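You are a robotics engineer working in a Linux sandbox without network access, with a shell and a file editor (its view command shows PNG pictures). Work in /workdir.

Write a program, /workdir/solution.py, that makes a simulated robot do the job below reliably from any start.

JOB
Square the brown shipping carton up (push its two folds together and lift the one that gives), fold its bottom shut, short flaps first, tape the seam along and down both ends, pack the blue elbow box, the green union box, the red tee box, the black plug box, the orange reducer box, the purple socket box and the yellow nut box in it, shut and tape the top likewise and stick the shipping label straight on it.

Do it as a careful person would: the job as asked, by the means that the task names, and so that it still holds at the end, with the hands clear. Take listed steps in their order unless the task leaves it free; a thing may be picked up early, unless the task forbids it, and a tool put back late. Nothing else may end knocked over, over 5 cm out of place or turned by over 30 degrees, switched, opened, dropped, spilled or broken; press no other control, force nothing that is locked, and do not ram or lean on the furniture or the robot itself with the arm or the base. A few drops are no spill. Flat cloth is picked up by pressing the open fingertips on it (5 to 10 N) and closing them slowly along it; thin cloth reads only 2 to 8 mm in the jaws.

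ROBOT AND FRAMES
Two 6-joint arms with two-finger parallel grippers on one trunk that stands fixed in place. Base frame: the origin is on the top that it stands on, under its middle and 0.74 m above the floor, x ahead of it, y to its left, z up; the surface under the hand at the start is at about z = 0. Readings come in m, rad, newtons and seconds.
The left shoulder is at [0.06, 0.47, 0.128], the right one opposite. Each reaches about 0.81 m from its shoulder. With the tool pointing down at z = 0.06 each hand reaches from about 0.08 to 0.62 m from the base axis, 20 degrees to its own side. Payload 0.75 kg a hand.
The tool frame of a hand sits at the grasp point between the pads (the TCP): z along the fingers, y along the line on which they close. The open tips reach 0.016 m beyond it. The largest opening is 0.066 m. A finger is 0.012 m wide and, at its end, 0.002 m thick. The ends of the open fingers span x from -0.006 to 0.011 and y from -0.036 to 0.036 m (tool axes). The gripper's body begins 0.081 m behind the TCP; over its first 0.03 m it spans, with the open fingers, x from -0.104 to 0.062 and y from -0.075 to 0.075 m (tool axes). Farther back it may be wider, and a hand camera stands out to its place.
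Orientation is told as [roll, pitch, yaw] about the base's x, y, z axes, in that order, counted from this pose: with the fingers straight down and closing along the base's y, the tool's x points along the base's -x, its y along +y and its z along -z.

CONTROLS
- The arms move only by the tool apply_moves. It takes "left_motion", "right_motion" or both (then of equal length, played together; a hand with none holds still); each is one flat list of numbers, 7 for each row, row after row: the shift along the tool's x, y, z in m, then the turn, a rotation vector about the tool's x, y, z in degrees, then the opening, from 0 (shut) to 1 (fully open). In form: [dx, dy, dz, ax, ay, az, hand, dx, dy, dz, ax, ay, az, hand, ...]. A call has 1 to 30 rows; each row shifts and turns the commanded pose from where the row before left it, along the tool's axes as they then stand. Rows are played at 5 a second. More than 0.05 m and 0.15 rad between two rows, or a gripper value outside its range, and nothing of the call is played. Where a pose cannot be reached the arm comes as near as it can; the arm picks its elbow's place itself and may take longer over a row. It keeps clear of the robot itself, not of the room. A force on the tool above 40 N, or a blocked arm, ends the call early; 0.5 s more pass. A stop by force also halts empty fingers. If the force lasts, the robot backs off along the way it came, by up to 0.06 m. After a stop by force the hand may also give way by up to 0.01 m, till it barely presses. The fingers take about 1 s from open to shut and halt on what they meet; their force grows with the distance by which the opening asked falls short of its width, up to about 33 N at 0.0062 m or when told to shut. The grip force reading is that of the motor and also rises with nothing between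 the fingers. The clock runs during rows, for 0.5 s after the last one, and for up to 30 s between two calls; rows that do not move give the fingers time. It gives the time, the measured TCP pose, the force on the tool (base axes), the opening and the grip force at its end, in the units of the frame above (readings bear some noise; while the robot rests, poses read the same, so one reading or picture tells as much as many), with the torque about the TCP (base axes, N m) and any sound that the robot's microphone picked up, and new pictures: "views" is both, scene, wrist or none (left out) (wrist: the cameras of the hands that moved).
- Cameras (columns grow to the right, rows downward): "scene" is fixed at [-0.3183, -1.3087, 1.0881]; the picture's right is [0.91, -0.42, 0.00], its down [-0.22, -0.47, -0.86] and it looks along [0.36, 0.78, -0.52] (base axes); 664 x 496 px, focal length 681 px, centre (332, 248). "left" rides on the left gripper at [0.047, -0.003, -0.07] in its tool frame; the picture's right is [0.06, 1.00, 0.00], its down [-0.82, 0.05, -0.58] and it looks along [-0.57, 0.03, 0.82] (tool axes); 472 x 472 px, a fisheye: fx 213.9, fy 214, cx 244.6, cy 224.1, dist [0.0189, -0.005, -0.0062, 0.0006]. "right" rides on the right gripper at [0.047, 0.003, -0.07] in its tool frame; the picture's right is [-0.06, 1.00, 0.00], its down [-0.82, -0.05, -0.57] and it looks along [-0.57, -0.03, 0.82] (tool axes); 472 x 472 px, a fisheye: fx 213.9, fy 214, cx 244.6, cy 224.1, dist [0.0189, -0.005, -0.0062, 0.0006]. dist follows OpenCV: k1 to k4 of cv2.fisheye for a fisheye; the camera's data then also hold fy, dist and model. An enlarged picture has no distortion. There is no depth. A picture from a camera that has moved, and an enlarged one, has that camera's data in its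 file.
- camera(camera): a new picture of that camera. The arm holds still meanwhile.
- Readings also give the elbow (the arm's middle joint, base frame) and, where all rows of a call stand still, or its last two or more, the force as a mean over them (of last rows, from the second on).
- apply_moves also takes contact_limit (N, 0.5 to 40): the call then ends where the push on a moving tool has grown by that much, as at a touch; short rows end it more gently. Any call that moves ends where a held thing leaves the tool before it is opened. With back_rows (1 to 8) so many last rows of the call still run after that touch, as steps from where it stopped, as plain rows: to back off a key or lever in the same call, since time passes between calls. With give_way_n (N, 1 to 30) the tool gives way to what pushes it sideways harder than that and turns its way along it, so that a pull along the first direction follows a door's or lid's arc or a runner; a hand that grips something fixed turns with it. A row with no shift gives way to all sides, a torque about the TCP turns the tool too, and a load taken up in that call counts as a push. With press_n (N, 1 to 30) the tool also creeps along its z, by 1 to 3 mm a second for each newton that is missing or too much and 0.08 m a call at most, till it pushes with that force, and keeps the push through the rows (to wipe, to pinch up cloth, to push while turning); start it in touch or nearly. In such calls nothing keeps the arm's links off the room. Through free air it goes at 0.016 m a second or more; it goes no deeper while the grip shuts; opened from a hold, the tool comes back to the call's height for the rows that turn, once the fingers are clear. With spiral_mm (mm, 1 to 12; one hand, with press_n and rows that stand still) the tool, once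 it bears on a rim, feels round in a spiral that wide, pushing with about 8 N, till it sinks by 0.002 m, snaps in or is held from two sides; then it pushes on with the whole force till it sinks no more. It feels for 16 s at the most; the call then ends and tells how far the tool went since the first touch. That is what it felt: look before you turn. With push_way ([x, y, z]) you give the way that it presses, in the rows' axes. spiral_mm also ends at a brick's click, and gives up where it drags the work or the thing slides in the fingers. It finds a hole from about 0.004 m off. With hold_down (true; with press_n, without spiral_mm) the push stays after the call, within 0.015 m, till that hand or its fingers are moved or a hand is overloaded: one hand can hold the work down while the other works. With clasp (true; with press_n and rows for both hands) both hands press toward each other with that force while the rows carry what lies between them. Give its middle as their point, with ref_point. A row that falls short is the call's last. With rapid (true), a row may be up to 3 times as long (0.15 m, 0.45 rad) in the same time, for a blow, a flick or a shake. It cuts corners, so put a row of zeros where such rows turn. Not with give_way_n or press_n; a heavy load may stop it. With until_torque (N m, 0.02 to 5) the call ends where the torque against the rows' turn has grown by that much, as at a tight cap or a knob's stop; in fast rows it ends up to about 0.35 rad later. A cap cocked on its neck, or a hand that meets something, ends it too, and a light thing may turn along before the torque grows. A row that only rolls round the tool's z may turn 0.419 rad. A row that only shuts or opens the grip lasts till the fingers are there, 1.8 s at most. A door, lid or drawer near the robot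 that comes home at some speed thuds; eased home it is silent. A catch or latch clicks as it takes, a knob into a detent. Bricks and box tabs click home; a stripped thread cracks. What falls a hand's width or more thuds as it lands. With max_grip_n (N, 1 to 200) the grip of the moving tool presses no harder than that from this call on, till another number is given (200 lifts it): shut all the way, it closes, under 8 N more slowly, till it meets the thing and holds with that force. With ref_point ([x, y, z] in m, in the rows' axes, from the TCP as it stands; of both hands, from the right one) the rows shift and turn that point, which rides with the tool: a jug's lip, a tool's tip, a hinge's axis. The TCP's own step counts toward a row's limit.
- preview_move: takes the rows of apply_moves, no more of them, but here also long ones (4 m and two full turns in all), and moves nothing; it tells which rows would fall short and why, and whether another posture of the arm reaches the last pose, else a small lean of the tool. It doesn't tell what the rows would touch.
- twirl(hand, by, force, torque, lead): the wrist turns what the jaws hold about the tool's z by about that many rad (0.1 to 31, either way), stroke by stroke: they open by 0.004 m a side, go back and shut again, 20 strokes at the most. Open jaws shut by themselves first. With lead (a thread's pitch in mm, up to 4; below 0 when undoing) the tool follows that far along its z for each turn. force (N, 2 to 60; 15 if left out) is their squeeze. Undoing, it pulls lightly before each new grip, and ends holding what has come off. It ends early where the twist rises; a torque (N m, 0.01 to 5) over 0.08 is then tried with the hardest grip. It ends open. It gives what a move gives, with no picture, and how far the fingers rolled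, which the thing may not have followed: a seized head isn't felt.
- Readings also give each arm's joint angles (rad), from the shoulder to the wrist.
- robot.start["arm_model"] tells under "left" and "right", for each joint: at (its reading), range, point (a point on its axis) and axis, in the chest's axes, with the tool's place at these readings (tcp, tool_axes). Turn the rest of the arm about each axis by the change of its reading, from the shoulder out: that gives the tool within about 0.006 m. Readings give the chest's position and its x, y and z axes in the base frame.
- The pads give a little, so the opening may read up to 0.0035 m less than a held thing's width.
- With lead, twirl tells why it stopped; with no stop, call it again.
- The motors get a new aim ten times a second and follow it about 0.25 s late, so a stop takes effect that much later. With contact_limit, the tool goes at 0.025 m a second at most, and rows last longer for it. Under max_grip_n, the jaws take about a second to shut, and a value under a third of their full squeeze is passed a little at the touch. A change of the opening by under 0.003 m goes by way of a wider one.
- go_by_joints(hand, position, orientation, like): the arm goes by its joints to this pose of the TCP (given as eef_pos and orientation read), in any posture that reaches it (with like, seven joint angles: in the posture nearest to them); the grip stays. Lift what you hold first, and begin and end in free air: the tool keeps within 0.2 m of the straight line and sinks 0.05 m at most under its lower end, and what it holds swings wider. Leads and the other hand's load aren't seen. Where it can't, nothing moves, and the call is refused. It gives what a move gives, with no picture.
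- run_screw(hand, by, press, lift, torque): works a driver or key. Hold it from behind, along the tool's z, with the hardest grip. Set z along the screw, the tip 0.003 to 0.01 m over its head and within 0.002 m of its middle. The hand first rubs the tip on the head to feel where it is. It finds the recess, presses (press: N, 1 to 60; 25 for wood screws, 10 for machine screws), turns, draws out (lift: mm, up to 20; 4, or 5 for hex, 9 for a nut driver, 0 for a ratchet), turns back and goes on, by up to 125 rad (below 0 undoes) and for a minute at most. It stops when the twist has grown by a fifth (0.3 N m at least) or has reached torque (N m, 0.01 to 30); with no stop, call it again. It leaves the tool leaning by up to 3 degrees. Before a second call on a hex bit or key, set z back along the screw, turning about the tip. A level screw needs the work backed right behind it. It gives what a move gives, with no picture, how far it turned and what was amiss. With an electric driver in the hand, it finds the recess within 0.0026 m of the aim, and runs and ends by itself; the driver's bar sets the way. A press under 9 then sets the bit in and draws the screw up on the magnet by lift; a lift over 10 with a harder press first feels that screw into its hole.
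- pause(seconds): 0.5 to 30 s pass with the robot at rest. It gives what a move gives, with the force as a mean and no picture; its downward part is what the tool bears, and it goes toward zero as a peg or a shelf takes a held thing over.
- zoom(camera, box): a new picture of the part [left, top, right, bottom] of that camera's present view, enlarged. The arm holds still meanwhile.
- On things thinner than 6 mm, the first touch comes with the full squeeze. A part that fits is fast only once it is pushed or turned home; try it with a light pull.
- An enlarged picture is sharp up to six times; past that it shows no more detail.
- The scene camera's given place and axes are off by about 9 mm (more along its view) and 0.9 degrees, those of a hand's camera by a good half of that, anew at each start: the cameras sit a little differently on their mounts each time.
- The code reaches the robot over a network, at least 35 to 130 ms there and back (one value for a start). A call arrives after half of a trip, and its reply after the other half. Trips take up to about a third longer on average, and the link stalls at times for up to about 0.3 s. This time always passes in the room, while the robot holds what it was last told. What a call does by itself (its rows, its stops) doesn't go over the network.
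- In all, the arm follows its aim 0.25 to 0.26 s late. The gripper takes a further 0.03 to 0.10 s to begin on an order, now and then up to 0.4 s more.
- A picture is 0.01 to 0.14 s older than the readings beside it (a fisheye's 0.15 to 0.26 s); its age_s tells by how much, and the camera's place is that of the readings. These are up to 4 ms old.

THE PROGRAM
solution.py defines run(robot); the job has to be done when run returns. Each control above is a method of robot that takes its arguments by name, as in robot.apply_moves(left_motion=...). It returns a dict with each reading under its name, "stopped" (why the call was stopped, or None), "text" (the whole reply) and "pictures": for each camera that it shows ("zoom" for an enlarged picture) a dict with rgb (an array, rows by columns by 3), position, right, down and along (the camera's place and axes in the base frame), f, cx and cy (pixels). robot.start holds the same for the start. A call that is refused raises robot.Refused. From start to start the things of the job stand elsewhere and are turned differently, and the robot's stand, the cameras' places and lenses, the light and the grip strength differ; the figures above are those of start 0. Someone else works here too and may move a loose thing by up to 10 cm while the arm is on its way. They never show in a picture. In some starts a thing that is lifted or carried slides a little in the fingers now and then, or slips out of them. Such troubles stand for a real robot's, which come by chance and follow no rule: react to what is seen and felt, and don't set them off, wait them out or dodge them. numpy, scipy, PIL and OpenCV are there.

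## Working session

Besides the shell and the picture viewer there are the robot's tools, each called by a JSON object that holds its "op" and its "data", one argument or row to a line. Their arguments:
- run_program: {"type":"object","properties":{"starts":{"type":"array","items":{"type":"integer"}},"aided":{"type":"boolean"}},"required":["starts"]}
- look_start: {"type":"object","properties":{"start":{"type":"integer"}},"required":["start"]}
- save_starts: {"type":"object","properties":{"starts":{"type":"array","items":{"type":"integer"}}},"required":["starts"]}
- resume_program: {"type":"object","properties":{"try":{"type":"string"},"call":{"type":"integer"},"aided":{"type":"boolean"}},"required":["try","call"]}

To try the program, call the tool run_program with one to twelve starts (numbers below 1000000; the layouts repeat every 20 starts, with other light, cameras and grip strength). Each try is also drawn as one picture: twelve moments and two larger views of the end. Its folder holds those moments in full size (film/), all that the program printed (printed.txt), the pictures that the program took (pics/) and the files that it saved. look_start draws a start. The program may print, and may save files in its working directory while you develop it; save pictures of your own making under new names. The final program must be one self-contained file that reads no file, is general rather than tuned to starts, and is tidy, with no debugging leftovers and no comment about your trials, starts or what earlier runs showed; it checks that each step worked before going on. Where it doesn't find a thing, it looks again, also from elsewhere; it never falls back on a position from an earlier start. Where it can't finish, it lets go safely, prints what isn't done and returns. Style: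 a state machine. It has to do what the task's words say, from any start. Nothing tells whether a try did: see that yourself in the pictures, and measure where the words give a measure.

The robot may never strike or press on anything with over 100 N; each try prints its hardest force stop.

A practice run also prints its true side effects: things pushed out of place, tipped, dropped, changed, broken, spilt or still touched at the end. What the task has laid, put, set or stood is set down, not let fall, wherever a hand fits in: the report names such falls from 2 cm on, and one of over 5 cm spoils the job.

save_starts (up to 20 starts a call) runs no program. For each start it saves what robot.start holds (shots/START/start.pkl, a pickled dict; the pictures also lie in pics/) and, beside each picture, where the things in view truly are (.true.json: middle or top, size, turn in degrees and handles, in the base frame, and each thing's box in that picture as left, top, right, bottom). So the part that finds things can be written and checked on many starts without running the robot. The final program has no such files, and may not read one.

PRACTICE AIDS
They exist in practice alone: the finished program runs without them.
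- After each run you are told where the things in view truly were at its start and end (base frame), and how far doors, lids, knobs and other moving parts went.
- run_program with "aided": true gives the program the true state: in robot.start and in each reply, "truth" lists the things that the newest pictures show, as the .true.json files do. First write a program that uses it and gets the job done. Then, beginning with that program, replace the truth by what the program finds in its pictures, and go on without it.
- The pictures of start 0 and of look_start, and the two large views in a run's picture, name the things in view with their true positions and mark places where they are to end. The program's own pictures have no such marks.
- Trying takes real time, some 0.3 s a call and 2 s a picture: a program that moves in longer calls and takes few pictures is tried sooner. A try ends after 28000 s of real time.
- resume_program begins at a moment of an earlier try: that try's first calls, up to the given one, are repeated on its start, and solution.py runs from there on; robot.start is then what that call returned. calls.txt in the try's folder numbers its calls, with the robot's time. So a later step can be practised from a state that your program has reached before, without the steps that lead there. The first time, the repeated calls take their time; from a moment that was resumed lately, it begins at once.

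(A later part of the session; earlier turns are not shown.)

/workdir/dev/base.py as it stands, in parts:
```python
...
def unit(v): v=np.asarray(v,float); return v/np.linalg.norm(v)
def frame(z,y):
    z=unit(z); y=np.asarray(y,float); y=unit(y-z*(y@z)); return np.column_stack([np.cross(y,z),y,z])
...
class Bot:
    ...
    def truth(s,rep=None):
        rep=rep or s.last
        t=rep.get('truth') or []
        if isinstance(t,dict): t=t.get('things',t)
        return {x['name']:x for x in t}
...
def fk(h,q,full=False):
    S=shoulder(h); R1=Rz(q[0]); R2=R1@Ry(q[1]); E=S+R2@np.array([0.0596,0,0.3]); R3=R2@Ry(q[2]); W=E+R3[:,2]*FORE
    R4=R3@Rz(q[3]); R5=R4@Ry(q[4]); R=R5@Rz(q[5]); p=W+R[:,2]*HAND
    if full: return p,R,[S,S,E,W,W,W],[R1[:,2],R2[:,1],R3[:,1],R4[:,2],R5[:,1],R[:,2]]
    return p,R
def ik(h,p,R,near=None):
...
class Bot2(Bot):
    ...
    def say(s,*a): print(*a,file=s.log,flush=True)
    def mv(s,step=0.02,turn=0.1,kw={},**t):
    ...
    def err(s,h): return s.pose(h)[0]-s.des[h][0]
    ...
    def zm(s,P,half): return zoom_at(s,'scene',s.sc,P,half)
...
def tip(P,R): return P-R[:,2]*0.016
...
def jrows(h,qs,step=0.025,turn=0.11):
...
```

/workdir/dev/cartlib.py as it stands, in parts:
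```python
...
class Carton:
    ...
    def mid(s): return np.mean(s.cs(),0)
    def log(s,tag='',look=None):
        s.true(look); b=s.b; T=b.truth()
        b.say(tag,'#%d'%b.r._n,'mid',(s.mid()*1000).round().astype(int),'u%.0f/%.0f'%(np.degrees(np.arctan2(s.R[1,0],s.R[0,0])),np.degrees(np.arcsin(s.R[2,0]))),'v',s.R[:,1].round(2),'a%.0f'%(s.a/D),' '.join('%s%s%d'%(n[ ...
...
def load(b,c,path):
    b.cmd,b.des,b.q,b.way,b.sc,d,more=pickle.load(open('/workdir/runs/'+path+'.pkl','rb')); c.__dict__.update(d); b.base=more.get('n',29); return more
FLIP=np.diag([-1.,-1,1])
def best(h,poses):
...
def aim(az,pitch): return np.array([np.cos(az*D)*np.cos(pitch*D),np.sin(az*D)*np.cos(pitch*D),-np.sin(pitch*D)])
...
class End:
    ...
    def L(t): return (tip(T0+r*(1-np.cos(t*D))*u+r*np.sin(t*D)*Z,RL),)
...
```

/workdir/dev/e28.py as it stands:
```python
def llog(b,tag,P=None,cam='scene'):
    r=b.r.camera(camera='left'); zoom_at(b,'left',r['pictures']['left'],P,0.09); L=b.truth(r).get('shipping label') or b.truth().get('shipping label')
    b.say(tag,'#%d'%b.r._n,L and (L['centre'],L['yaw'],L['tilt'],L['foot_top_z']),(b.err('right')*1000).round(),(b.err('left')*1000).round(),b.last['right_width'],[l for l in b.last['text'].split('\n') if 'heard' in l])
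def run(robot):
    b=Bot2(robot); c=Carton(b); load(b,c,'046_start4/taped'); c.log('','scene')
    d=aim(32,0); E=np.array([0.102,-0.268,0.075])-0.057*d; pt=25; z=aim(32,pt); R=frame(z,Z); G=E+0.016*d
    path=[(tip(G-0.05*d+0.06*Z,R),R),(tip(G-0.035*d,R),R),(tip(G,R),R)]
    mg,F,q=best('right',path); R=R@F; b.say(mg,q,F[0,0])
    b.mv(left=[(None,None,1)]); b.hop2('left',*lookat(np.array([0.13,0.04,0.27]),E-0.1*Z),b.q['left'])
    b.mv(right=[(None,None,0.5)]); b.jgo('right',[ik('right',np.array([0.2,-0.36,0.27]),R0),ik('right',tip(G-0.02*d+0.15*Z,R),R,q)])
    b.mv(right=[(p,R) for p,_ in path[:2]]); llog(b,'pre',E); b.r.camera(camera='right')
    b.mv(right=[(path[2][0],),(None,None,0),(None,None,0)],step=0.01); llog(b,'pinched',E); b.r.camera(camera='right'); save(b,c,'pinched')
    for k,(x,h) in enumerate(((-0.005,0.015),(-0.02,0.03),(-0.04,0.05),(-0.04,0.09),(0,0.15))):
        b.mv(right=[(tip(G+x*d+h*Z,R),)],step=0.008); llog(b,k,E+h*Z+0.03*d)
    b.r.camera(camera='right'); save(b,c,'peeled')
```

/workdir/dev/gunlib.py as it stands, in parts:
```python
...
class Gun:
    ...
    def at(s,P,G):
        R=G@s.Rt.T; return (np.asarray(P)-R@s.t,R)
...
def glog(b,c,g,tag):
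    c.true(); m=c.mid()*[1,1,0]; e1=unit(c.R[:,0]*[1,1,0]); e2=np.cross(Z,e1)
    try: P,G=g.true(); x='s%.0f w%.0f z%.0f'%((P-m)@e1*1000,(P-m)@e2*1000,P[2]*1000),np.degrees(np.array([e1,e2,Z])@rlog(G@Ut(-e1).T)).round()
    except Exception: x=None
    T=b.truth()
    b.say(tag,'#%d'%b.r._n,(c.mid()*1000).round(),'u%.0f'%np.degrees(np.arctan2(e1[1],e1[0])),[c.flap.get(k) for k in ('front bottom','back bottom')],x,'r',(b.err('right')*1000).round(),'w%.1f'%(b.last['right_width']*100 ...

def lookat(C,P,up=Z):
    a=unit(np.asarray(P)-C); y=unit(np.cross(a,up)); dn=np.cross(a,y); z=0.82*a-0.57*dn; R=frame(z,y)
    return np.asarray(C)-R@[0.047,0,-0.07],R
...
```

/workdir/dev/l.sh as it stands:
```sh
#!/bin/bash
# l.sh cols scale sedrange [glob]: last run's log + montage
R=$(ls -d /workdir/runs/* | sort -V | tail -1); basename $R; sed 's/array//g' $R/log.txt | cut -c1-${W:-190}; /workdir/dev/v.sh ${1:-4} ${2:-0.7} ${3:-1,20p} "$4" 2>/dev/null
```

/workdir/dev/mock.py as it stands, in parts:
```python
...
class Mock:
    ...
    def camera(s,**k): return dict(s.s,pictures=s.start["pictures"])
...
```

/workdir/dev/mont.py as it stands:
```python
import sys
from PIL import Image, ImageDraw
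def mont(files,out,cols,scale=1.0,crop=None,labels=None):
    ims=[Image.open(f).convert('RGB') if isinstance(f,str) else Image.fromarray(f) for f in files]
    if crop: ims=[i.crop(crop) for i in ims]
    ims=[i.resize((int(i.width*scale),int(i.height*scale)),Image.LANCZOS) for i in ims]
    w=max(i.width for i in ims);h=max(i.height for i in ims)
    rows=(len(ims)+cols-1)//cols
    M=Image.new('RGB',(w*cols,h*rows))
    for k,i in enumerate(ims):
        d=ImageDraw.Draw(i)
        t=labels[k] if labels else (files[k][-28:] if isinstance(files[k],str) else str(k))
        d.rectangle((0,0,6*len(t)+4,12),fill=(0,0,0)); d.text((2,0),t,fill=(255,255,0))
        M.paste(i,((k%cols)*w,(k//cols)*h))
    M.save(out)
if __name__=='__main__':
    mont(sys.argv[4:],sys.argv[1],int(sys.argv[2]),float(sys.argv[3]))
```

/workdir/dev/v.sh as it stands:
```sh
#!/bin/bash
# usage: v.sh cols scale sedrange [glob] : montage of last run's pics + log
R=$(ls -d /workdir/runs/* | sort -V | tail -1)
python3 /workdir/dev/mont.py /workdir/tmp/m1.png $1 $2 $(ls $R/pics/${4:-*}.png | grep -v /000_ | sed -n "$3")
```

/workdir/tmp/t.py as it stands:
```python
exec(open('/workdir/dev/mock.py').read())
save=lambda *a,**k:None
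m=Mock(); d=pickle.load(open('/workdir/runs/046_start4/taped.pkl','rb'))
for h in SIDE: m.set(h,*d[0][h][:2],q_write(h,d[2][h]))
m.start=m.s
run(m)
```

```bash
cd /workdir; W=200 dev/l.sh 1 1 '1p' | grep -v jgo; R=$(ls -d runs/* | sort -V | tail -1); python3 dev/mont.py tmp/m1.png 5 0.7 $(ls $R/pics/*.png | grep -v -e scene -e left | tail -10)
```

```text
054_start4
 #2 mid [282 -64 127] u-62/-0 v [-0.  0. -1.] a90 lB89 rB89 | l[-2  1  0] F[ 7 -2 -3] r[ 1  0 -1] F[10  4  5] 
0.15712216259713996 [ 2.8969 -0.2271  2.562  -0.722   1.7335 -2.1253] 1.0
pre #10 ([0.102, -0.268, 0.075], -58.0, 0, [0.075, 0.076]) [ 0. -1.  4.] [ 1. -2. -0.] 0.0328 []
pinched #14 ([0.102, -0.268, 0.075], -58.0, 0, [0.075, 0.076]) [-28. -19.   4.] [ 1. -2. -0.] 0.0328 []
SAVED pinched 127
0 #18 ([0.102, -0.268, 0.075], -58.0, 0, [0.075, 0.076]) [-26. -19.   2.] [ 0. -3. -0.] 0.0001 []
1 #21 ([0.102, -0.268, 0.075], -58.0, 0, [0.075, 0.076]) [-19. -15.  -7.] [ 0. -3. -0.] 0.0001 []
2 #24 ([0.102, -0.268, 0.075], -58.0, 0, [0.075, 0.076]) [ -2.  -4. -27.] [ 0. -3. -1.] 0.0001 []
3 #27 ([0.102, -0.268, 0.075], -58.0, 0, [0.075, 0.076]) [ -3.  -4. -26.] [ 0. -3. -1.] 0.0001 []
4 #30 ([0.102, -0.268, 0.075], -58.0, 0, [0.075, 0.076]) [ -5.  -4. -27.] [ 0. -3. -1.] 0.0001 []
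SAVED peeled 143
```

View /workdir/tmp/m1.png

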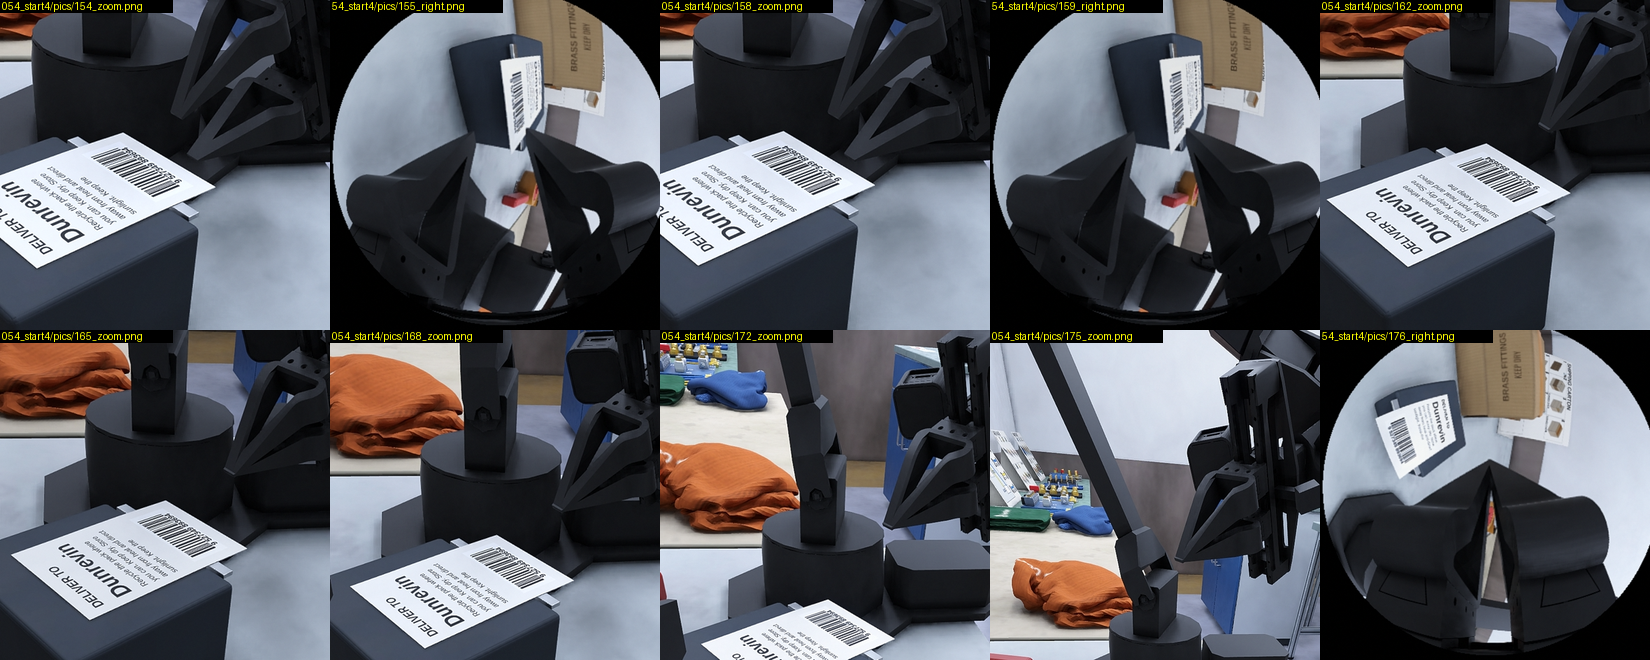

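```bash
cd /workdir; python3 - <<'EOF'
s=open('dev/e28.py').read()
s=s.replace("z=aim(32,pt)","z=aim(17,pt)").replace("mg,F,q=best('right',path); R=R@F; b.say(mg,q,F[0,0])","R=R@FLIP; q=ik('right',path[0][0],R); b.say(q)")
s=s.replace("if 'heard' in l]","if not l.startswith(('left','right','chest','time'))]")
s=s.replace("b.r.camera(camera='right'); save(b,c,'pinched')","b.r.camera(camera='right'); save(b,c,'pinched'); assert np.linalg.norm(b.err('right'))<0.015")
open('dev/e28.py','w').write(s)
EOF
cat dev/base.py dev/cartlib.py dev/gunlib.py dev/e28.py > solution.py; python3 tmp/t.py 2>&1 | head -4 | cut -c1-200
```

```text
[ 2.7313 -0.115   2.4459 -0.6459  1.7806  1.0686]
jgo left 14 [-0.   -0.   -0.01 -0.01 -0.    0.  ] 
jgo right 27 [ 0.    0.    0.   -0.    0.01  0.  ] 
pre #5 None [ 2.  0. -0.] [-0. -3.  6.] 0.066 ['']
```

{"op": "resume_program", "data": {
  "try": "046_start4",
  "call": 113,
  "aided": true
}}

```text
start 4: the program ran to its end; ended at 273 s after 29 calls; force stops 0; side effects: oc label is still touched; picture: runs/055_start4/film.png
truly, at the start (base frame, m): brown shipping carton middle [0.308, 0.052, 0.002], turned -83.0 degrees; blue elbow box middle [0.357, 0.365, 0.018], turned 173.0 degrees; brown shipping carton inside top [0.263, 0.047, 0.079], turned -83.0 degrees; green union box middle [0.259, 0.45, 0.018], turned -59.0 degrees; red tee box middle [0.125, 0.249, 0.018], turned -162.0 degrees; black plug box middle [0.062, 0.328, 0.018], turned -2.0 degrees; orange reducer box middle [0.221, 0.338, 0.018], turned -26.0 degrees; purple socket box middle [0.484, 0.371, 0.018], turned -23.0 degrees; yellow nut box middle [0.349, 0.243, 0.018], turned 74.0 degrees; shipping label middle [0.102, -0.268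, 0.075], turned -58.0 degrees; red tape gun middle [0.375, -0.471, 0.029], turned -7.0 degrees; label feeder middle [0.124, -0.254, 0.038], turned -58.0 degrees; brown shipping carton right wall middle [0.329, -0.132, 0.004], turned to 2.0 degrees (shut 90.0, open 0.0); brown shipping carton right top flap middle [0.413, -0.122, 0.004], turned to -0.0 degrees (shut 90.0, open 0.0); brown shipping carton right bottom flap middle [0.245, -0.141, 0.004], turned to -0.0 degrees (shut 90.0, open 0.0); brown shipping carton back wall middle [0.325, -0.097, 0.011], turned to 178.0 degrees (shut 90.0, open 0.0)
truly, at the end (base frame, m): brown shipping carton middle [0.214, -0.1, 0.127], turned -62.0 degrees; blue elbow box middle [0.357, 0.365, 0.018], turned 173.0 degrees; brown shipping carton inside top [0.282, -0.064, 0.171], turned -62.0 degrees; green union box middle [0.259, 0.45, 0.018], turned -59.0 degrees; red tee box middle [0.125, 0.249, 0.018], turned -162.0 degrees; black plug box middle [0.062, 0.328, 0.018], turned -2.0 degrees; purple socket box middle [0.484, 0.371, 0.018], turned -23.0 degrees; yellow nut box middle [0.349, 0.243, 0.018], turned 74.0 degrees; shipping label middle [0.092, -0.272, 0.194], turned -61.0 degrees; brown shipping carton left bottom flap middle [0.248, 0.001, 0.173], turned to 89.9 degrees (shut 90.0, open 0.0); brown shipping carton front bottom flap middle [0.248, -0.082, 0.177], turned to 90.2 degrees (shut 90.0, open 0.0); brown shipping carton left wall middle [0.23, 0.035, 0.127], turned to 89.9 degrees (shut 90.0, open 0.0); brown shipping carton back bottom flap middle [0.317, -0.046, 0.177], turned to 90.2 degrees (shut 90.0, open 0.0); label feeder middle [0.124, -0.254, 0.038], turned -58.0 degrees; brown shipping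 carton front top flap middle [0.215, -0.099, 0.038], turned to 1.6 degrees (shut 90.0, open 0.0); brown shipping carton left top flap middle [0.23, 0.035, 0.042], turned to 0.0 degrees (shut 90.0, open 0.0)
truly, parts that move: brown shipping carton right wall turns from 90 (shut) to 0 (open) degrees: 2 at the start, 2 to 89.9 on the way, 89.9 at the end; brown shipping carton right top flap turns from 90 (shut) to 0 (open) degrees: -0 at the start, -0 to -0 on the way, -0 at the end; brown shipping carton right bottom flap turns from 90 (shut) to 0 (open) degrees: -0 at the start, -0 to 89.9 on the way, 89.9 at the end; brown shipping carton back wall turns from 90 (shut) to 0 (open) degrees: 178 at the start, 178 to 178 on the way, 178 at the end; brown shipping carton left wall turns from 90 (shut) to 0 (open) degrees: 89.9 at the start, 89.9 to 89.9 on the way, 89.9 at the end; brown shipping carton left bottom flap turns from 90 (shut) to 0 (open) degrees: 89.9 at the start, 89.9 to 89.9 on the way, 89.9 at the end; brown shipping carton left top flap turns from 90 (shut) to 0 (open) degrees: 0 at the start, 0 to 0 on the way, 0 at the end; brown shipping carton front bottom flap turns from 90 (shut) to 0 (open) degrees: 90.2 at the start, 90.2 to 90.2 on the way, 90.2 at the end
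```

```bash
cd /workdir; W=400 dev/l.sh 1 1 '1p' | grep -v jgo; R=$(ls -d runs/* | sort -V | tail -1); python3 dev/mont.py tmp/m1.png 5 0.7 $(ls $R/pics/*.png | grep -v -e scene -e left | tail -10)
```

```text
055_start4
 #2 mid [282 -64 127] u-62/-0 v [-0.  0. -1.] a90 lB89 rB89 | l[-2  1  0] F[ 7 -2 -3] r[ 1  0 -1] F[10  4  5] 
[ 2.7313 -0.115   2.4459 -0.6459  1.7806  1.0686]
pre #9 ([0.102, -0.268, 0.075], -58.0, 0, [0.075, 0.076]) [1. 1. 2.] [ 0. -2. -0.] 0.0328 []
pinched #13 ([0.102, -0.268, 0.078], -58.0, 0, [0.075, 0.08]) [ 1. -0.  2.] [ 0. -2. -0.] 0.0044 []
SAVED pinched 126
0 #17 ([0.1, -0.274, 0.088], -61.0, 9, [0.075, 0.101]) [ 2. -1. -0.] [ 0. -2. -0.] 0.0001 []
1 #20 ([0.086, -0.282, 0.095], -61.0, 19, [0.075, 0.115]) [ 1. -2. -0.] [ 1. -2. -0.] 0.0001 []
2 #23 ([0.065, -0.293, 0.105], -61.0, 30, [0.075, 0.135]) [ 1. -1. -1.] [ 1. -2. -0.] 0.0001 []
3 #26 ([0.059, -0.293, 0.137], -61.0, 40, [0.1, 0.175]) [ 0. -0. -0.] [ 1. -2. -0.] 0.0001 []
4 #29 ([0.092, -0.272, 0.194], -61.0, 40, [0.156, 0.232]) [-0. -1. -2.] [ 1. -2. -1.] 0.0001 []
SAVED peeled 142
```

View /workdir/tmp/m1.png

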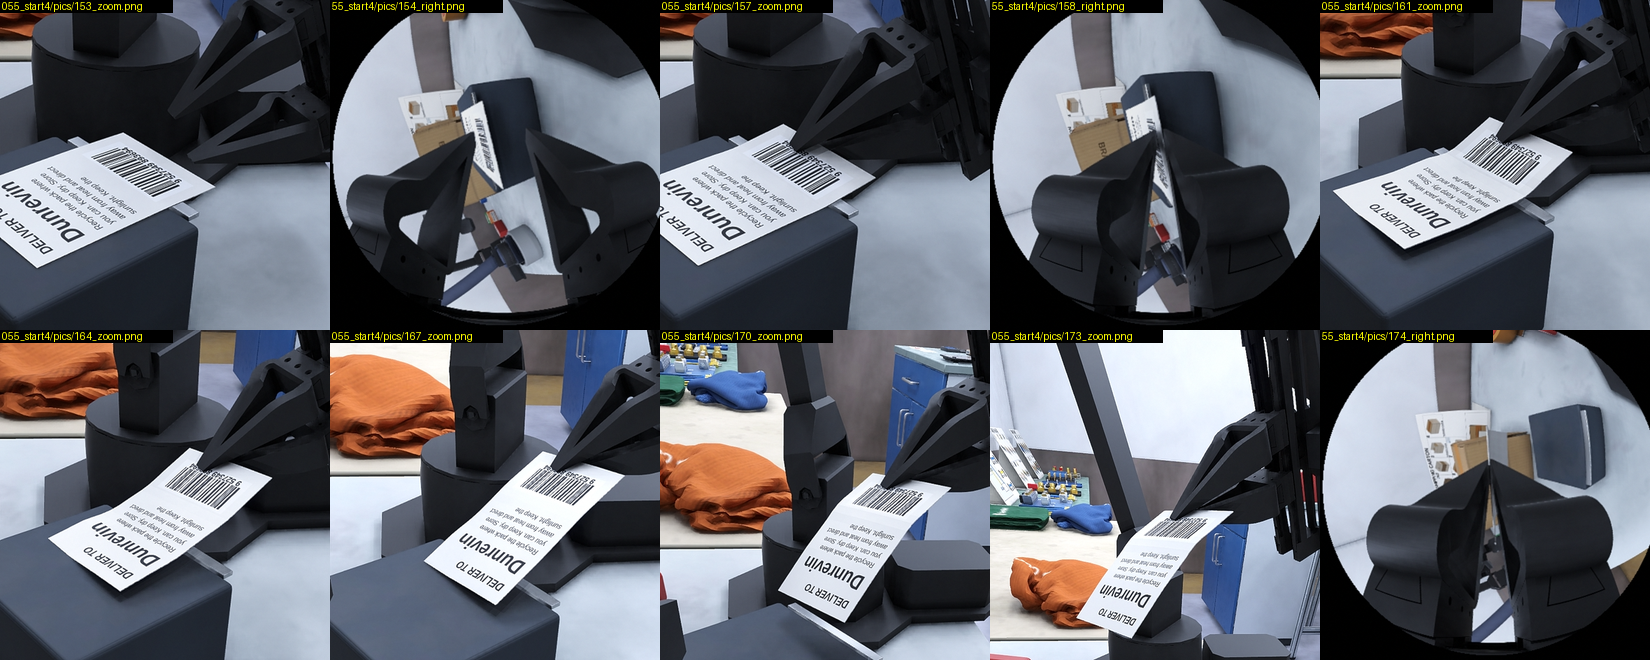

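```bash
cd /workdir
python3 - <<'EOF'
s=open('dev/e28.py').read()
s=s[:s.index("def run")]+'''def run(robot):
    b=Bot2(robot); c=Carton(b); load(b,c,'055_start4/peeled'); c.log('','scene'); top=0.1797
    m=c.mid()*[1,1,0]; e1=unit(c.R[:,0]*[1,1,0]); e2=np.cross(Z,e1); az=np.degrees(np.arctan2(-e1[1],-e1[0])); C=m+0.034*e2+top*Z
    R=frame(aim(az-15+3,25),Z)@FLIP; at=lambda s,z:(tip(C+s*e1+z*Z,R),R)
    b.hop2('left',*lookat(np.array([0.45,0.17,0.3]),C-0.08*Z),b.q['left'])
    q=ik('right',*at(0.03,0.12)); b.say(q); p,R1=b.des['right'][:2]
    b.mv(right=[(p+0.08*Z,)]); b.jgo('right',[q]); llog(b,'hover',C+0.04*Z)
    for s,z in ((0.022,0.07),(0.036,0.045),(0.045,0.02),(0.047,0.008)):
        b.mv(right=[at(s,z)],step=0.01); llog(b,z,C+0.02*Z)
    save(b,c,'laid')
    b.mv(right=[(at(0.047,0.016)[0],None,0.25),(None,None,0.25),(None,None,0.25)]); llog(b,'open',C+0.02*Z)
    b.mv(right=[at(0.07,0.018)],step=0.008); llog(b,'back',C+0.02*Z)
    b.mv(right=[at(0.11,0.03)],step=0.008); llog(b,'back',C+0.02*Z)
    b.mv(right=[at(0.11,0.1)]); llog(b,'up',C+0.02*Z); save(b,c,'released')
'''
open('dev/e29.py','w').write(s)
EOF
cat dev/base.py dev/cartlib.py dev/gunlib.py dev/e29.py > solution.py; sed -i 's#046_start4/taped#055_start4/peeled#' tmp/t.py;  python3 tmp/t.py 2>&1 | cut -c1-200
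```

```text
jgo left 19 [ 0.   -0.   -0.01  0.    0.01 -0.  ] 
[ 0.5751  0.08    1.5957  1.1455  1.2585 -3.1124]
jgo right 43 [-0.   -0.   -0.02  0.   -0.01 -0.  ] 
hover #4 None [4. 0. 7.] [1. 2. 5.] 0.066 ['']
Traceback (most recent call last):
  File "/workdir/tmp/t.py", line 6, in <module>
    run(m)
    ~~~^^^
  File "<string>", line 528, in run
  File "<string>", line 145, in mv
RuntimeError: ik right [ 0.3299 -0.0872  0.2981] [ 0.5786  0.0837  1.619   1.1536  1.2443 -3.1368]
```

```bash
cd /workdir; sed -i "s/q=ik('right',\*at(0.03,0.12)); b.say/q=ik('right',*at(0.03,0.12),np.array([0.5,0,1.6,-2,-1.2,0])); b.say/; s/b.jgo('right',\[q\]); llog/b.jgo('right',[np.array([1.3,-0.3,1.6,-1.3,0.3,0.5]),np.array([0.6,-0.1,1.5,-1.8,-0.9,0.2]),q]); llog/" dev/e29.py; cat dev/base.py dev/cartlib.py dev/gunlib.py dev/e29.py > solution.py; cat >> tmp/t.py <<'EOF'
EOF
python3 tmp/t.py 2>&1 | cut -c1-200; cat > tmp/t3.py <<'EOF'
exec(open('/workdir/dev/mock.py').read())
d=pickle.load(open('/workdir/runs/055_start4/peeled.pkl','rb')); p,R=d[1]['right'][:2]; q0=ik('right',p+0.08*Z,R,d[2]['right'])
for q in jrows('right',[q0,np.array([1.3,-0.3,1.6,-1.3,0.3,0.5]),np.array([0.6,-0.1,1.5,-1.8,-0.9,0.2]),np.array([0.5751,0.08,1.5957,-2,-1.2585,0.03])])[::5]: p,R=fk('right',q); print(p.round(2),R[:,2].round(1),R[:,1].round(1))
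EOF
python3 tmp/t3.py
```

```text
jgo left 19 [ 0.   -0.   -0.01  0.    0.01 -0.  ] 
[ 0.5751  0.08    1.5957 -1.9961 -1.2585  0.0292]
jgo right 42 [-0.   -0.    0.   -0.01 -0.01 -0.  ] 
hover #4 None [ 0. -2. -2.] [1. 2. 5.] 0.066 ['']
0.07 #5 None [-1.  1.  0.] [1. 2. 5.] 0.066 ['']
0.045 #6 None [-0. -1.  0.] [1. 2. 5.] 0.066 ['']
0.02 #7 None [ 2. -1. -0.] [1. 2. 5.] 0.066 ['']
0.008 #8 None [ 2. -1. -0.] [1. 2. 5.] 0.066 ['']
open #9 None [-0. -2. 20.] [1. 2. 5.] 0.066 ['']
back #10 None [-0. -2. 19.] [1. 2. 5.] 0.066 ['']
back #11 None [-1. -2. 18.] [1. 2. 5.] 0.066 ['']
up #12 None [-4. -3. 18.] [1. 2. 5.] 0.066 ['']
[ 0.05 -0.27  0.31] [ 0.8  0.3 -0.5] [-0.5 -0.1 -0.9]
[ 0.08 -0.17  0.34] [ 0.7  0.5 -0.5] [-0.6  0.1 -0.8]
[ 0.13 -0.09  0.41] [ 0.7  0.7 -0.3] [-0.7  0.3 -0.7]
[ 0.2  -0.06  0.5 ] [0.6 0.8 0. ] [-0.6  0.5 -0.6]
[ 0.28 -0.06  0.55] [0.6 0.8 0.2] [-0.4  0.5 -0.8]
[ 0.22 -0.04  0.56] [0.2 0.9 0.3] [-0.4  0.3 -0.8]
[ 0.29 -0.05  0.52] [0.1 1.  0.1] [-0.1  0.2 -1. ]
[ 0.35 -0.08  0.45] [ 0.1  1.  -0.1] [ 0.1 -0.1 -1. ]
[ 0.34 -0.08  0.33] [-0.2  0.9 -0.4] [ 0.1 -0.4 -0.9]
```

{"op": "resume_program", "data": {
  "try": "055_start4",
  "call": 142,
  "aided": true
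}}

```text
start 4: the program ran to its end; ended at 301 s after 31 calls; force stops 0; side effects: oc label is still touched; picture: runs/056_start4/film.png
truly, at the start (base frame, m): brown shipping carton middle [0.308, 0.052, 0.002], turned -83.0 degrees; blue elbow box middle [0.357, 0.365, 0.018], turned 173.0 degrees; brown shipping carton inside top [0.263, 0.047, 0.079], turned -83.0 degrees; green union box middle [0.259, 0.45, 0.018], turned -59.0 degrees; red tee box middle [0.125, 0.249, 0.018], turned -162.0 degrees; black plug box middle [0.062, 0.328, 0.018], turned -2.0 degrees; orange reducer box middle [0.221, 0.338, 0.018], turned -26.0 degrees; purple socket box middle [0.484, 0.371, 0.018], turned -23.0 degrees; yellow nut box middle [0.349, 0.243, 0.018], turned 74.0 degrees; shipping label middle [0.102, -0.268, 0.075], turned -58.0 degrees; red tape gun middle [0.375, -0.471, 0.029], turned -7.0 degrees; label feeder middle [0.124, -0.254, 0.038], turned -58.0 degrees; brown shipping carton right wall middle [0.329, -0.132, 0.004], turned to 2.0 degrees (shut 90.0, open 0.0); brown shipping carton right top flap middle [0.413, -0.122, 0.004], turned to -0.0 degrees (shut 90.0, open 0.0); brown shipping carton right bottom flap middle [0.245, -0.141, 0.004], turned to -0.0 degrees (shut 90.0, open 0.0); brown shipping carton back wall middle [0.325, -0.097, 0.011], turned to 178.0 degrees (shut 90.0, open 0.0)
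truly, at the end (base frame, m): brown shipping carton middle [0.283, -0.179, 0.127], turned -89.0 degrees; blue elbow box middle [0.357, 0.365, 0.018], turned 173.0 degrees; brown shipping carton inside top [0.36, -0.177, 0.171], turned -89.0 degrees; green union box middle [0.259, 0.45, 0.018], turned -59.0 degrees; red tee box middle [0.125, 0.249, 0.018], turned -162.0 degrees; black plug box middle [0.062, 0.328, 0.018], turned -2.0 degrees; orange reducer box middle [0.221, 0.338, 0.018], turned -26.0 degrees; purple socket box middle [0.484, 0.371, 0.018], turned -23.0 degrees; yellow nut box middle [0.349, 0.243, 0.018], turned 74.0 degrees; shipping label middle [0.366, -0.149, 0.237], turned 14.0 degrees; brown shipping carton back bottom flap middle [0.399, -0.176, 0.177], turned to 90.1 degrees (shut 90.0, open 0.0); brown shipping carton front bottom flap middle [0.322, -0.178, 0.177], turned to 90.1 degrees (shut 90.0, open 0.0); brown shipping carton left bottom flap middle [0.359, -0.103, 0.173], turned to 89.8 degrees (shut 90.0, open 0.0); brown shipping carton right bottom flap middle [0.362, -0.25, 0.173], turned to 89.8 degrees (shut 90.0, open 0.0); brown shipping carton back wall middle [0.437, -0.175, 0.127], turned to 90.1 degrees (shut 90.0, open 0.0); brown shipping carton left wall middle [0.358, -0.065, 0.127], turned to 89.9 degrees (shut 90.0, open 0.0)
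truly, parts that move: brown shipping carton right wall turns from 90 (shut) to 0 (open) degrees: 2 at the start, 2 to 89.9 on the way, 89.9 at the end; brown shipping carton right top flap turns from 90 (shut) to 0 (open) degrees: -0 at the start, -0 to -0 on the way, -0 at the end; brown shipping carton right bottom flap turns from 90 (shut) to 0 (open) degrees: -0 at the start, -0 to 89.9 on the way, 89.8 at the end; brown shipping carton back wall turns from 90 (shut) to 0 (open) degrees: 178 at the start, 90.1 to 178 on the way, 90.1 at the end; brown shipping carton left wall turns from 90 (shut) to 0 (open) degrees: 89.9 at the start, 89.9 to 89.9 on the way, 89.9 at the end; brown shipping carton left bottom flap turns from 90 (shut) to 0 (open) degrees: 89.9 at the start, 89.8 to 89.9 on the way, 89.8 at the end; brown shipping carton left top flap turns from 90 (shut) to 0 (open) degrees: 0 at the start, 0 to 0 on the way, 0 at the end; brown shipping carton front bottom flap turns from 90 (shut) to 0 (open) degrees: 90.2 at the start, 90.1 to 90.2 on the way, 90.1 at the end
```

```bash
cd /workdir; W=400 dev/l.sh 1 1 '1p' ; R=$(ls -d runs/* | sort -V | tail -1); python3 dev/mont.py tmp/m1.png 5 0.7 $(ls $R/pics/*.png | grep -v -e scene -e left | tail -9)
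```

```text
056_start4
 #2 mid [282 -64 127] u-62/-0 v [ 0.  0. -1.] a90 bB90 fB90 fT1 lB89 | l[ 0 -2 -1] F[0 2 1] r[ 0 -1 -1] F[-1  0 -9] 
jgo left 19 [-0.   -0.    0.    0.01 -0.   -0.  ] 
[ 0.5754  0.0786  1.5975 -1.996  -1.257   0.0294]
jgo right 42 [ 0.    0.   -0.01 -0.01 -0.    0.01] 
hover #8 ([0.306, -0.052, 0.285], 30.0, 37, [0.249, 0.32]) [ 0. -0.  0.] [ 1.  1. -1.] 0.0004 []
0.07 #11 ([0.304, -0.043, 0.234], 30.0, 37, [0.199, 0.269]) [ 1.  1. -1.] [ 1.  1. -2.] 0.0004 []
0.045 #14 ([0.31, -0.054, 0.212], 29.0, 34, [0.179, 0.245]) [-1.  0.  0.] [ 1.  1. -2.] 0.0004 []
0.02 #17 ([0.316, -0.057, 0.198], 29.0, 18, [0.179, 0.217]) [ 1. -1. -2.] [ 1.  1. -2.] 0.0004 []
0.008 #20 ([0.316, -0.057, 0.192], 29.0, 11, [0.179, 0.206]) [ 0. -0. -1.] [ 2.  1. -2.] 0.0004 []
SAVED laid 161
open #23 ([0.316, -0.062, 0.19], 30.0, 15, [0.179, 0.202]) [-1. -2. -1.] [ 2.  1. -2.] 0.0166 []
back #26 ([0.328, -0.08, 0.191], 28.0, 17, [0.179, 0.204]) [-1. -0. -1.] [ 2.  1. -2.] 0.0166 []
back #29 ([0.352, -0.118, 0.198], 23.0, 33, [0.179, 0.216]) [-1. -2. -1.] [ 2.  1. -2.] 0.0166 []
up #32 ([0.365, -0.147, 0.237], 13.0, 83, [0.179, 0.295]) [-1. -2. -2.] [ 2.  1. -2.] 0.0166 []
SAVED released 173
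```

View /workdir/tmp/m1.png

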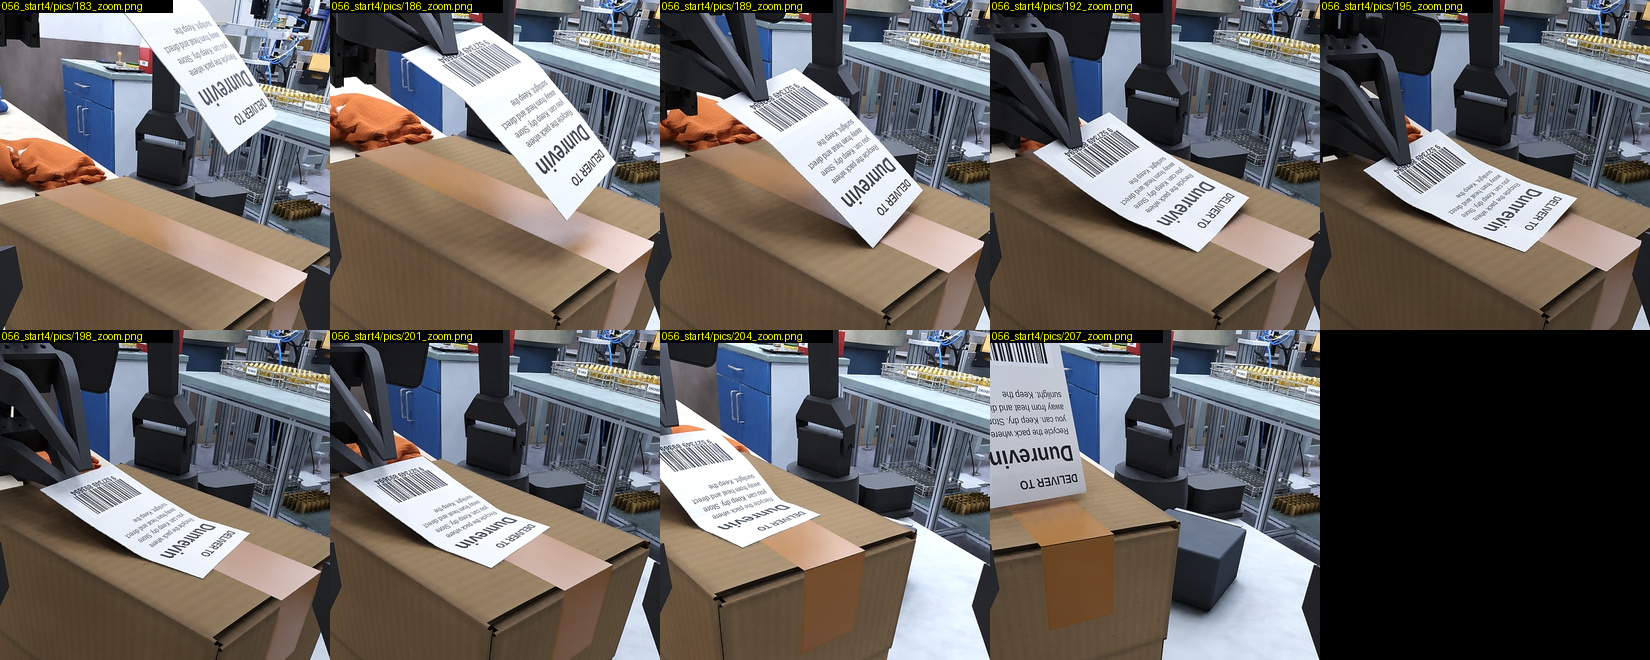

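```bash
cd /workdir; python3 - <<'EOF'
s=open('dev/e28.py').read()
s=s[:s.index("def run")]+'''def llog(b,tag,P):
    r=b.r.camera(camera='scene'); b.zm(P,0.09); L=b.truth(r).get('shipping label') or b.truth().get('shipping label')
    b.say(tag,'#%d'%b.r._n,L and (L['centre'],L['yaw'],L['tilt'],L['foot_top_z']),(b.err('right')*1000).round(),(b.err('left')*1000).round(),b.last['right_contact_force'],[l for l in b.last['text'].split('\\n') if not l.startswith(('left','right','chest','time'))])
def run(robot):
    b=Bot2(robot); c=Carton(b); load(b,c,'056_start4/laid'); c.log('','scene'); top=0.1797
    m=c.mid()*[1,1,0]; e1=unit(c.R[:,0]*[1,1,0]); e2=np.cross(Z,e1); az=np.degrees(np.arctan2(-e1[1],-e1[0])); C=m+0.034*e2+top*Z
    R=frame(aim(az-15+3,25),Z)@FLIP; at=lambda s,z:(tip(C+s*e1+z*Z,R),R)
    RL=frame(aim(az-180-20,60),e2); L=lambda s,z,w=0:(tip(C+s*e1+w*e2+z*Z,RL),RL,0.3)
    b.mv(left=[(None,None,0.3)]); b.hop2('left',*L(-0.045,0.06)[:2],b.q['left'])
    b.mv(left=[L(-0.045,0.02),L(-0.045,-0.006)],step=0.01); llog(b,'far',C)
    b.mv(left=[L(-0.045,0.02),L(-0.005,0.02),L(-0.005,-0.008)],step=0.01); llog(b,'mid',C)
    b.mv(right=[(at(0.047,0.012)[0],None,0.25),(None,None,0.25),(None,None,0.25)]); llog(b,'open',C)
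    b.mv(right=[at(0.07,0.012)],step=0.006); llog(b,'back',C)
    b.mv(right=[at(0.1,0.012)],step=0.008); llog(b,'back',C)
    b.mv(right=[at(0.13,0.06)]); llog(b,'up',C); save(b,c,'released')
    b.mv(left=[L(-0.005,0.025),L(0.04,0.03),L(0.04,-0.006)],step=0.01); llog(b,'near',C)
    b.mv(left=[L(0.04,0.03),L(-0.05,0.1)]); b.hop2('right',np.array([0.3,-0.38,0.3]),frame(aim(40,30),Z)@FLIP,b.q['right']); llog(b,'end',C)
    b.last=b.r.pause(seconds=10); llog(b,'end',C)
'''
open('dev/e30.py','w').write(s)
EOF
cat dev/base.py dev/cartlib.py dev/gunlib.py dev/e30.py > solution.py; sed -i 's#055_start4/peeled#056_start4/laid#' tmp/t.py;  python3 tmp/t.py 2>&1 | cut -c1-200 | tail -4
```

```text
near #9 None [-2. -3. 18.] [-4.  1. 30.] [0.8, -0.1, 0.4] ['']
jgo right 12 [-0.   -0.01  0.   -0.    0.01  0.  ] 
end #11 None [-1. -2.  1.] [-2.  8. 20.] [0.8, -0.1, 0.4] ['']
end #11 None [-1. -2.  1.] [-2.  8. 20.] [0.8, -0.1, 0.4] ['']
```

{"op": "resume_program", "data": {
  "try": "056_start4",
  "call": 161,
  "aided": true
}}

```text
start 4: the program crashed; ended at 314 s after 21 calls; force stops 0; side effects: oc label is still touched; picture: runs/057_start4/film.png
truly, at the start (base frame, m): brown shipping carton middle [0.308, 0.052, 0.002], turned -83.0 degrees; blue elbow box middle [0.357, 0.365, 0.018], turned 173.0 degrees; brown shipping carton inside top [0.263, 0.047, 0.079], turned -83.0 degrees; green union box middle [0.259, 0.45, 0.018], turned -59.0 degrees; red tee box middle [0.125, 0.249, 0.018], turned -162.0 degrees; black plug box middle [0.062, 0.328, 0.018], turned -2.0 degrees; orange reducer box middle [0.221, 0.338, 0.018], turned -26.0 degrees; purple socket box middle [0.484, 0.371, 0.018], turned -23.0 degrees; yellow nut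 box middle [0.349, 0.243, 0.018], turned 74.0 degrees; shipping label middle [0.102, -0.268, 0.075], turned -58.0 degrees; red tape gun middle [0.375, -0.471, 0.029], turned -7.0 degrees; label feeder middle [0.124, -0.254, 0.038], turned -58.0 degrees; brown shipping carton right wall middle [0.329, -0.132, 0.004], turned to 2.0 degrees (shut 90.0, open 0.0); brown shipping carton right top flap middle [0.413, -0.122, 0.004], turned to -0.0 degrees (shut 90.0, open 0.0); brown shipping carton right bottom flap middle [0.245, -0.141, 0.004], turned to -0.0 degrees (shut 90.0, open 0.0); brown shipping carton back wall middle [0.325, -0.097, 0.011], turned to 178.0 degrees (shut 90.0, open 0.0)
truly, at the end (base frame, m): brown shipping carton middle [0.237, -0.105, 0.127], turned -69.0 degrees; blue elbow box middle [0.357, 0.365, 0.018], turned 173.0 degrees; brown shipping carton inside top [0.309, -0.078, 0.171], turned -69.0 degrees; green union box middle [0.259, 0.45, 0.018], turned -59.0 degrees; red tee box middle [0.125, 0.249, 0.018], turned -162.0 degrees; black plug box middle [0.062, 0.328, 0.018], turned -2.0 degrees; orange reducer box middle [0.221, 0.338, 0.018], turned -26.0 degrees; purple socket box middle [0.484, 0.371, 0.018], turned -23.0 degrees; yellow nut box middle [0.349, 0.243, 0.018], turned 74.0 degrees; shipping label middle [0.319, -0.067, 0.179], turned 32.0 degrees; brown shipping carton back bottom flap middle [0.345, -0.064, 0.177], turned to 90.0 degrees (shut 90.0, open 0.0); brown shipping carton left bottom flap middle [0.283, -0.009, 0.173], turned to 89.7 degrees (shut 90.0, open 0.0); brown shipping carton front bottom flap middle [0.272, -0.091, 0.177], turned to 90.0 degrees (shut 90.0, open 0.0); brown shipping carton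 back wall middle [0.381, -0.051, 0.127], turned to 90.1 degrees (shut 90.0, open 0.0); brown shipping carton right bottom flap middle [0.334, -0.147, 0.173], turned to 89.7 degrees (shut 90.0, open 0.0); brown shipping carton left wall middle [0.27, 0.027, 0.126], turned to 89.9 degrees (shut 90.0, open 0.0)
truly, parts that move: brown shipping carton right wall turns from 90 (shut) to 0 (open) degrees: 2 at the start, 2 to 89.9 on the way, 89.9 at the end; brown shipping carton right top flap turns from 90 (shut) to 0 (open) degrees: -0 at the start, -0 to -0 on the way, -0 at the end; brown shipping carton right bottom flap turns from 90 (shut) to 0 (open) degrees: -0 at the start, -0 to 89.9 on the way, 89.7 at the end; brown shipping carton back wall turns from 90 (shut) to 0 (open) degrees: 178 at the start, 90.1 to 178 on the way, 90.1 at the end; brown shipping carton left bottom flap turns from 90 (shut) to 0 (open) degrees: 89.9 at the start, 89.7 to 89.9 on the way, 89.7 at the end; brown shipping carton front bottom flap turns from 90 (shut) to 0 (open) degrees: 90.2 at the start, 90 to 90.2 on the way, 90 at the end; brown shipping carton left wall turns from 90 (shut) to 0 (open) degrees: 89.9 at the start, 89.9 to 89.9 on the way, 89.9 at the end; brown shipping carton back bottom flap turns from 90 (shut) to 0 (open) degrees: 90.2 at the start, 90 to 90.2 on the way, 90 at the end
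Traceback (most recent call last):
  File "solution.py", line 535, in run
    b.mv(left=[L(-0.005,0.025),L(0.04,0.03),L(0.04,-0.006)],step=0.01); llog(b,'near',C)
    ~~~~^^^^^^^^^^^^^^^^^^^^^^^^^^^^^^^^^^^^^^^^^^^^^^^^^^^^^^^^^^^^^^
  File "solution.py", line 145, in mv
    if margin(q)<0.04: raise RuntimeError(f'ik {h} {p} {q}')
                       ^^^^^^^^^^^^^^^^^^^^^^^^^^^^^^^^^^^^^
RuntimeError: ik left [ 0.3517 -0.0918  0.2236] None
```

```bash
cd /workdir; W=400 dev/l.sh 1 1 '1p' ; R=$(ls -d runs/* | sort -V | tail -1); python3 dev/mont.py tmp/m1.png 5 0.55 $(ls $R/pics/*.png | grep -v -e scene -e left | tail -9)
```

```text
057_start4
 #2 mid [306 -73 127] u-71/0 v [ 0. -0. -1.] a90 bB90 fB90 lB89 rB89 | l[ 2  1 -2] F[-5  1  0] r[ 0 -1 -1] F[2 0 5] 
jgo left 26 [-0.  0. -0.  0. -0. -0.] 
far #7 ([0.317, -0.058, 0.191], 28.0, 10, [0.179, 0.203]) [ 1. -2. -4.] [-1. -2. 12.] [-0.9, -0.5, 2.8] []
mid #10 ([0.317, -0.058, 0.191], 28.0, 8, [0.179, 0.203]) [ 1. -2. -4.] [-2. -0. 15.] [-2.5, -2.0, 2.1] []
open #13 ([0.319, -0.067, 0.179], 32.0, 0, [0.179, 0.179]) [-0. -2. -1.] [-2. -1. 14.] [-11.6, -4.7, -1.3] []
back #16 ([0.319, -0.067, 0.179], 32.0, 0, [0.179, 0.179]) [-0.  0. -1.] [-2. -1. 14.] [13.3, 5.6, -1.5] []
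back #19 ([0.319, -0.067, 0.179], 32.0, 0, [0.179, 0.179]) [-1. -0. -1.] [-2. -1. 14.] [10.5, 6.2, -2.2] []
up #22 ([0.319, -0.067, 0.179], 32.0, 0, [0.179, 0.179]) [-0. -0. -1.] [-2. -0. 14.] [1.2, 1.3, -8.2] []
SAVED released 182
```

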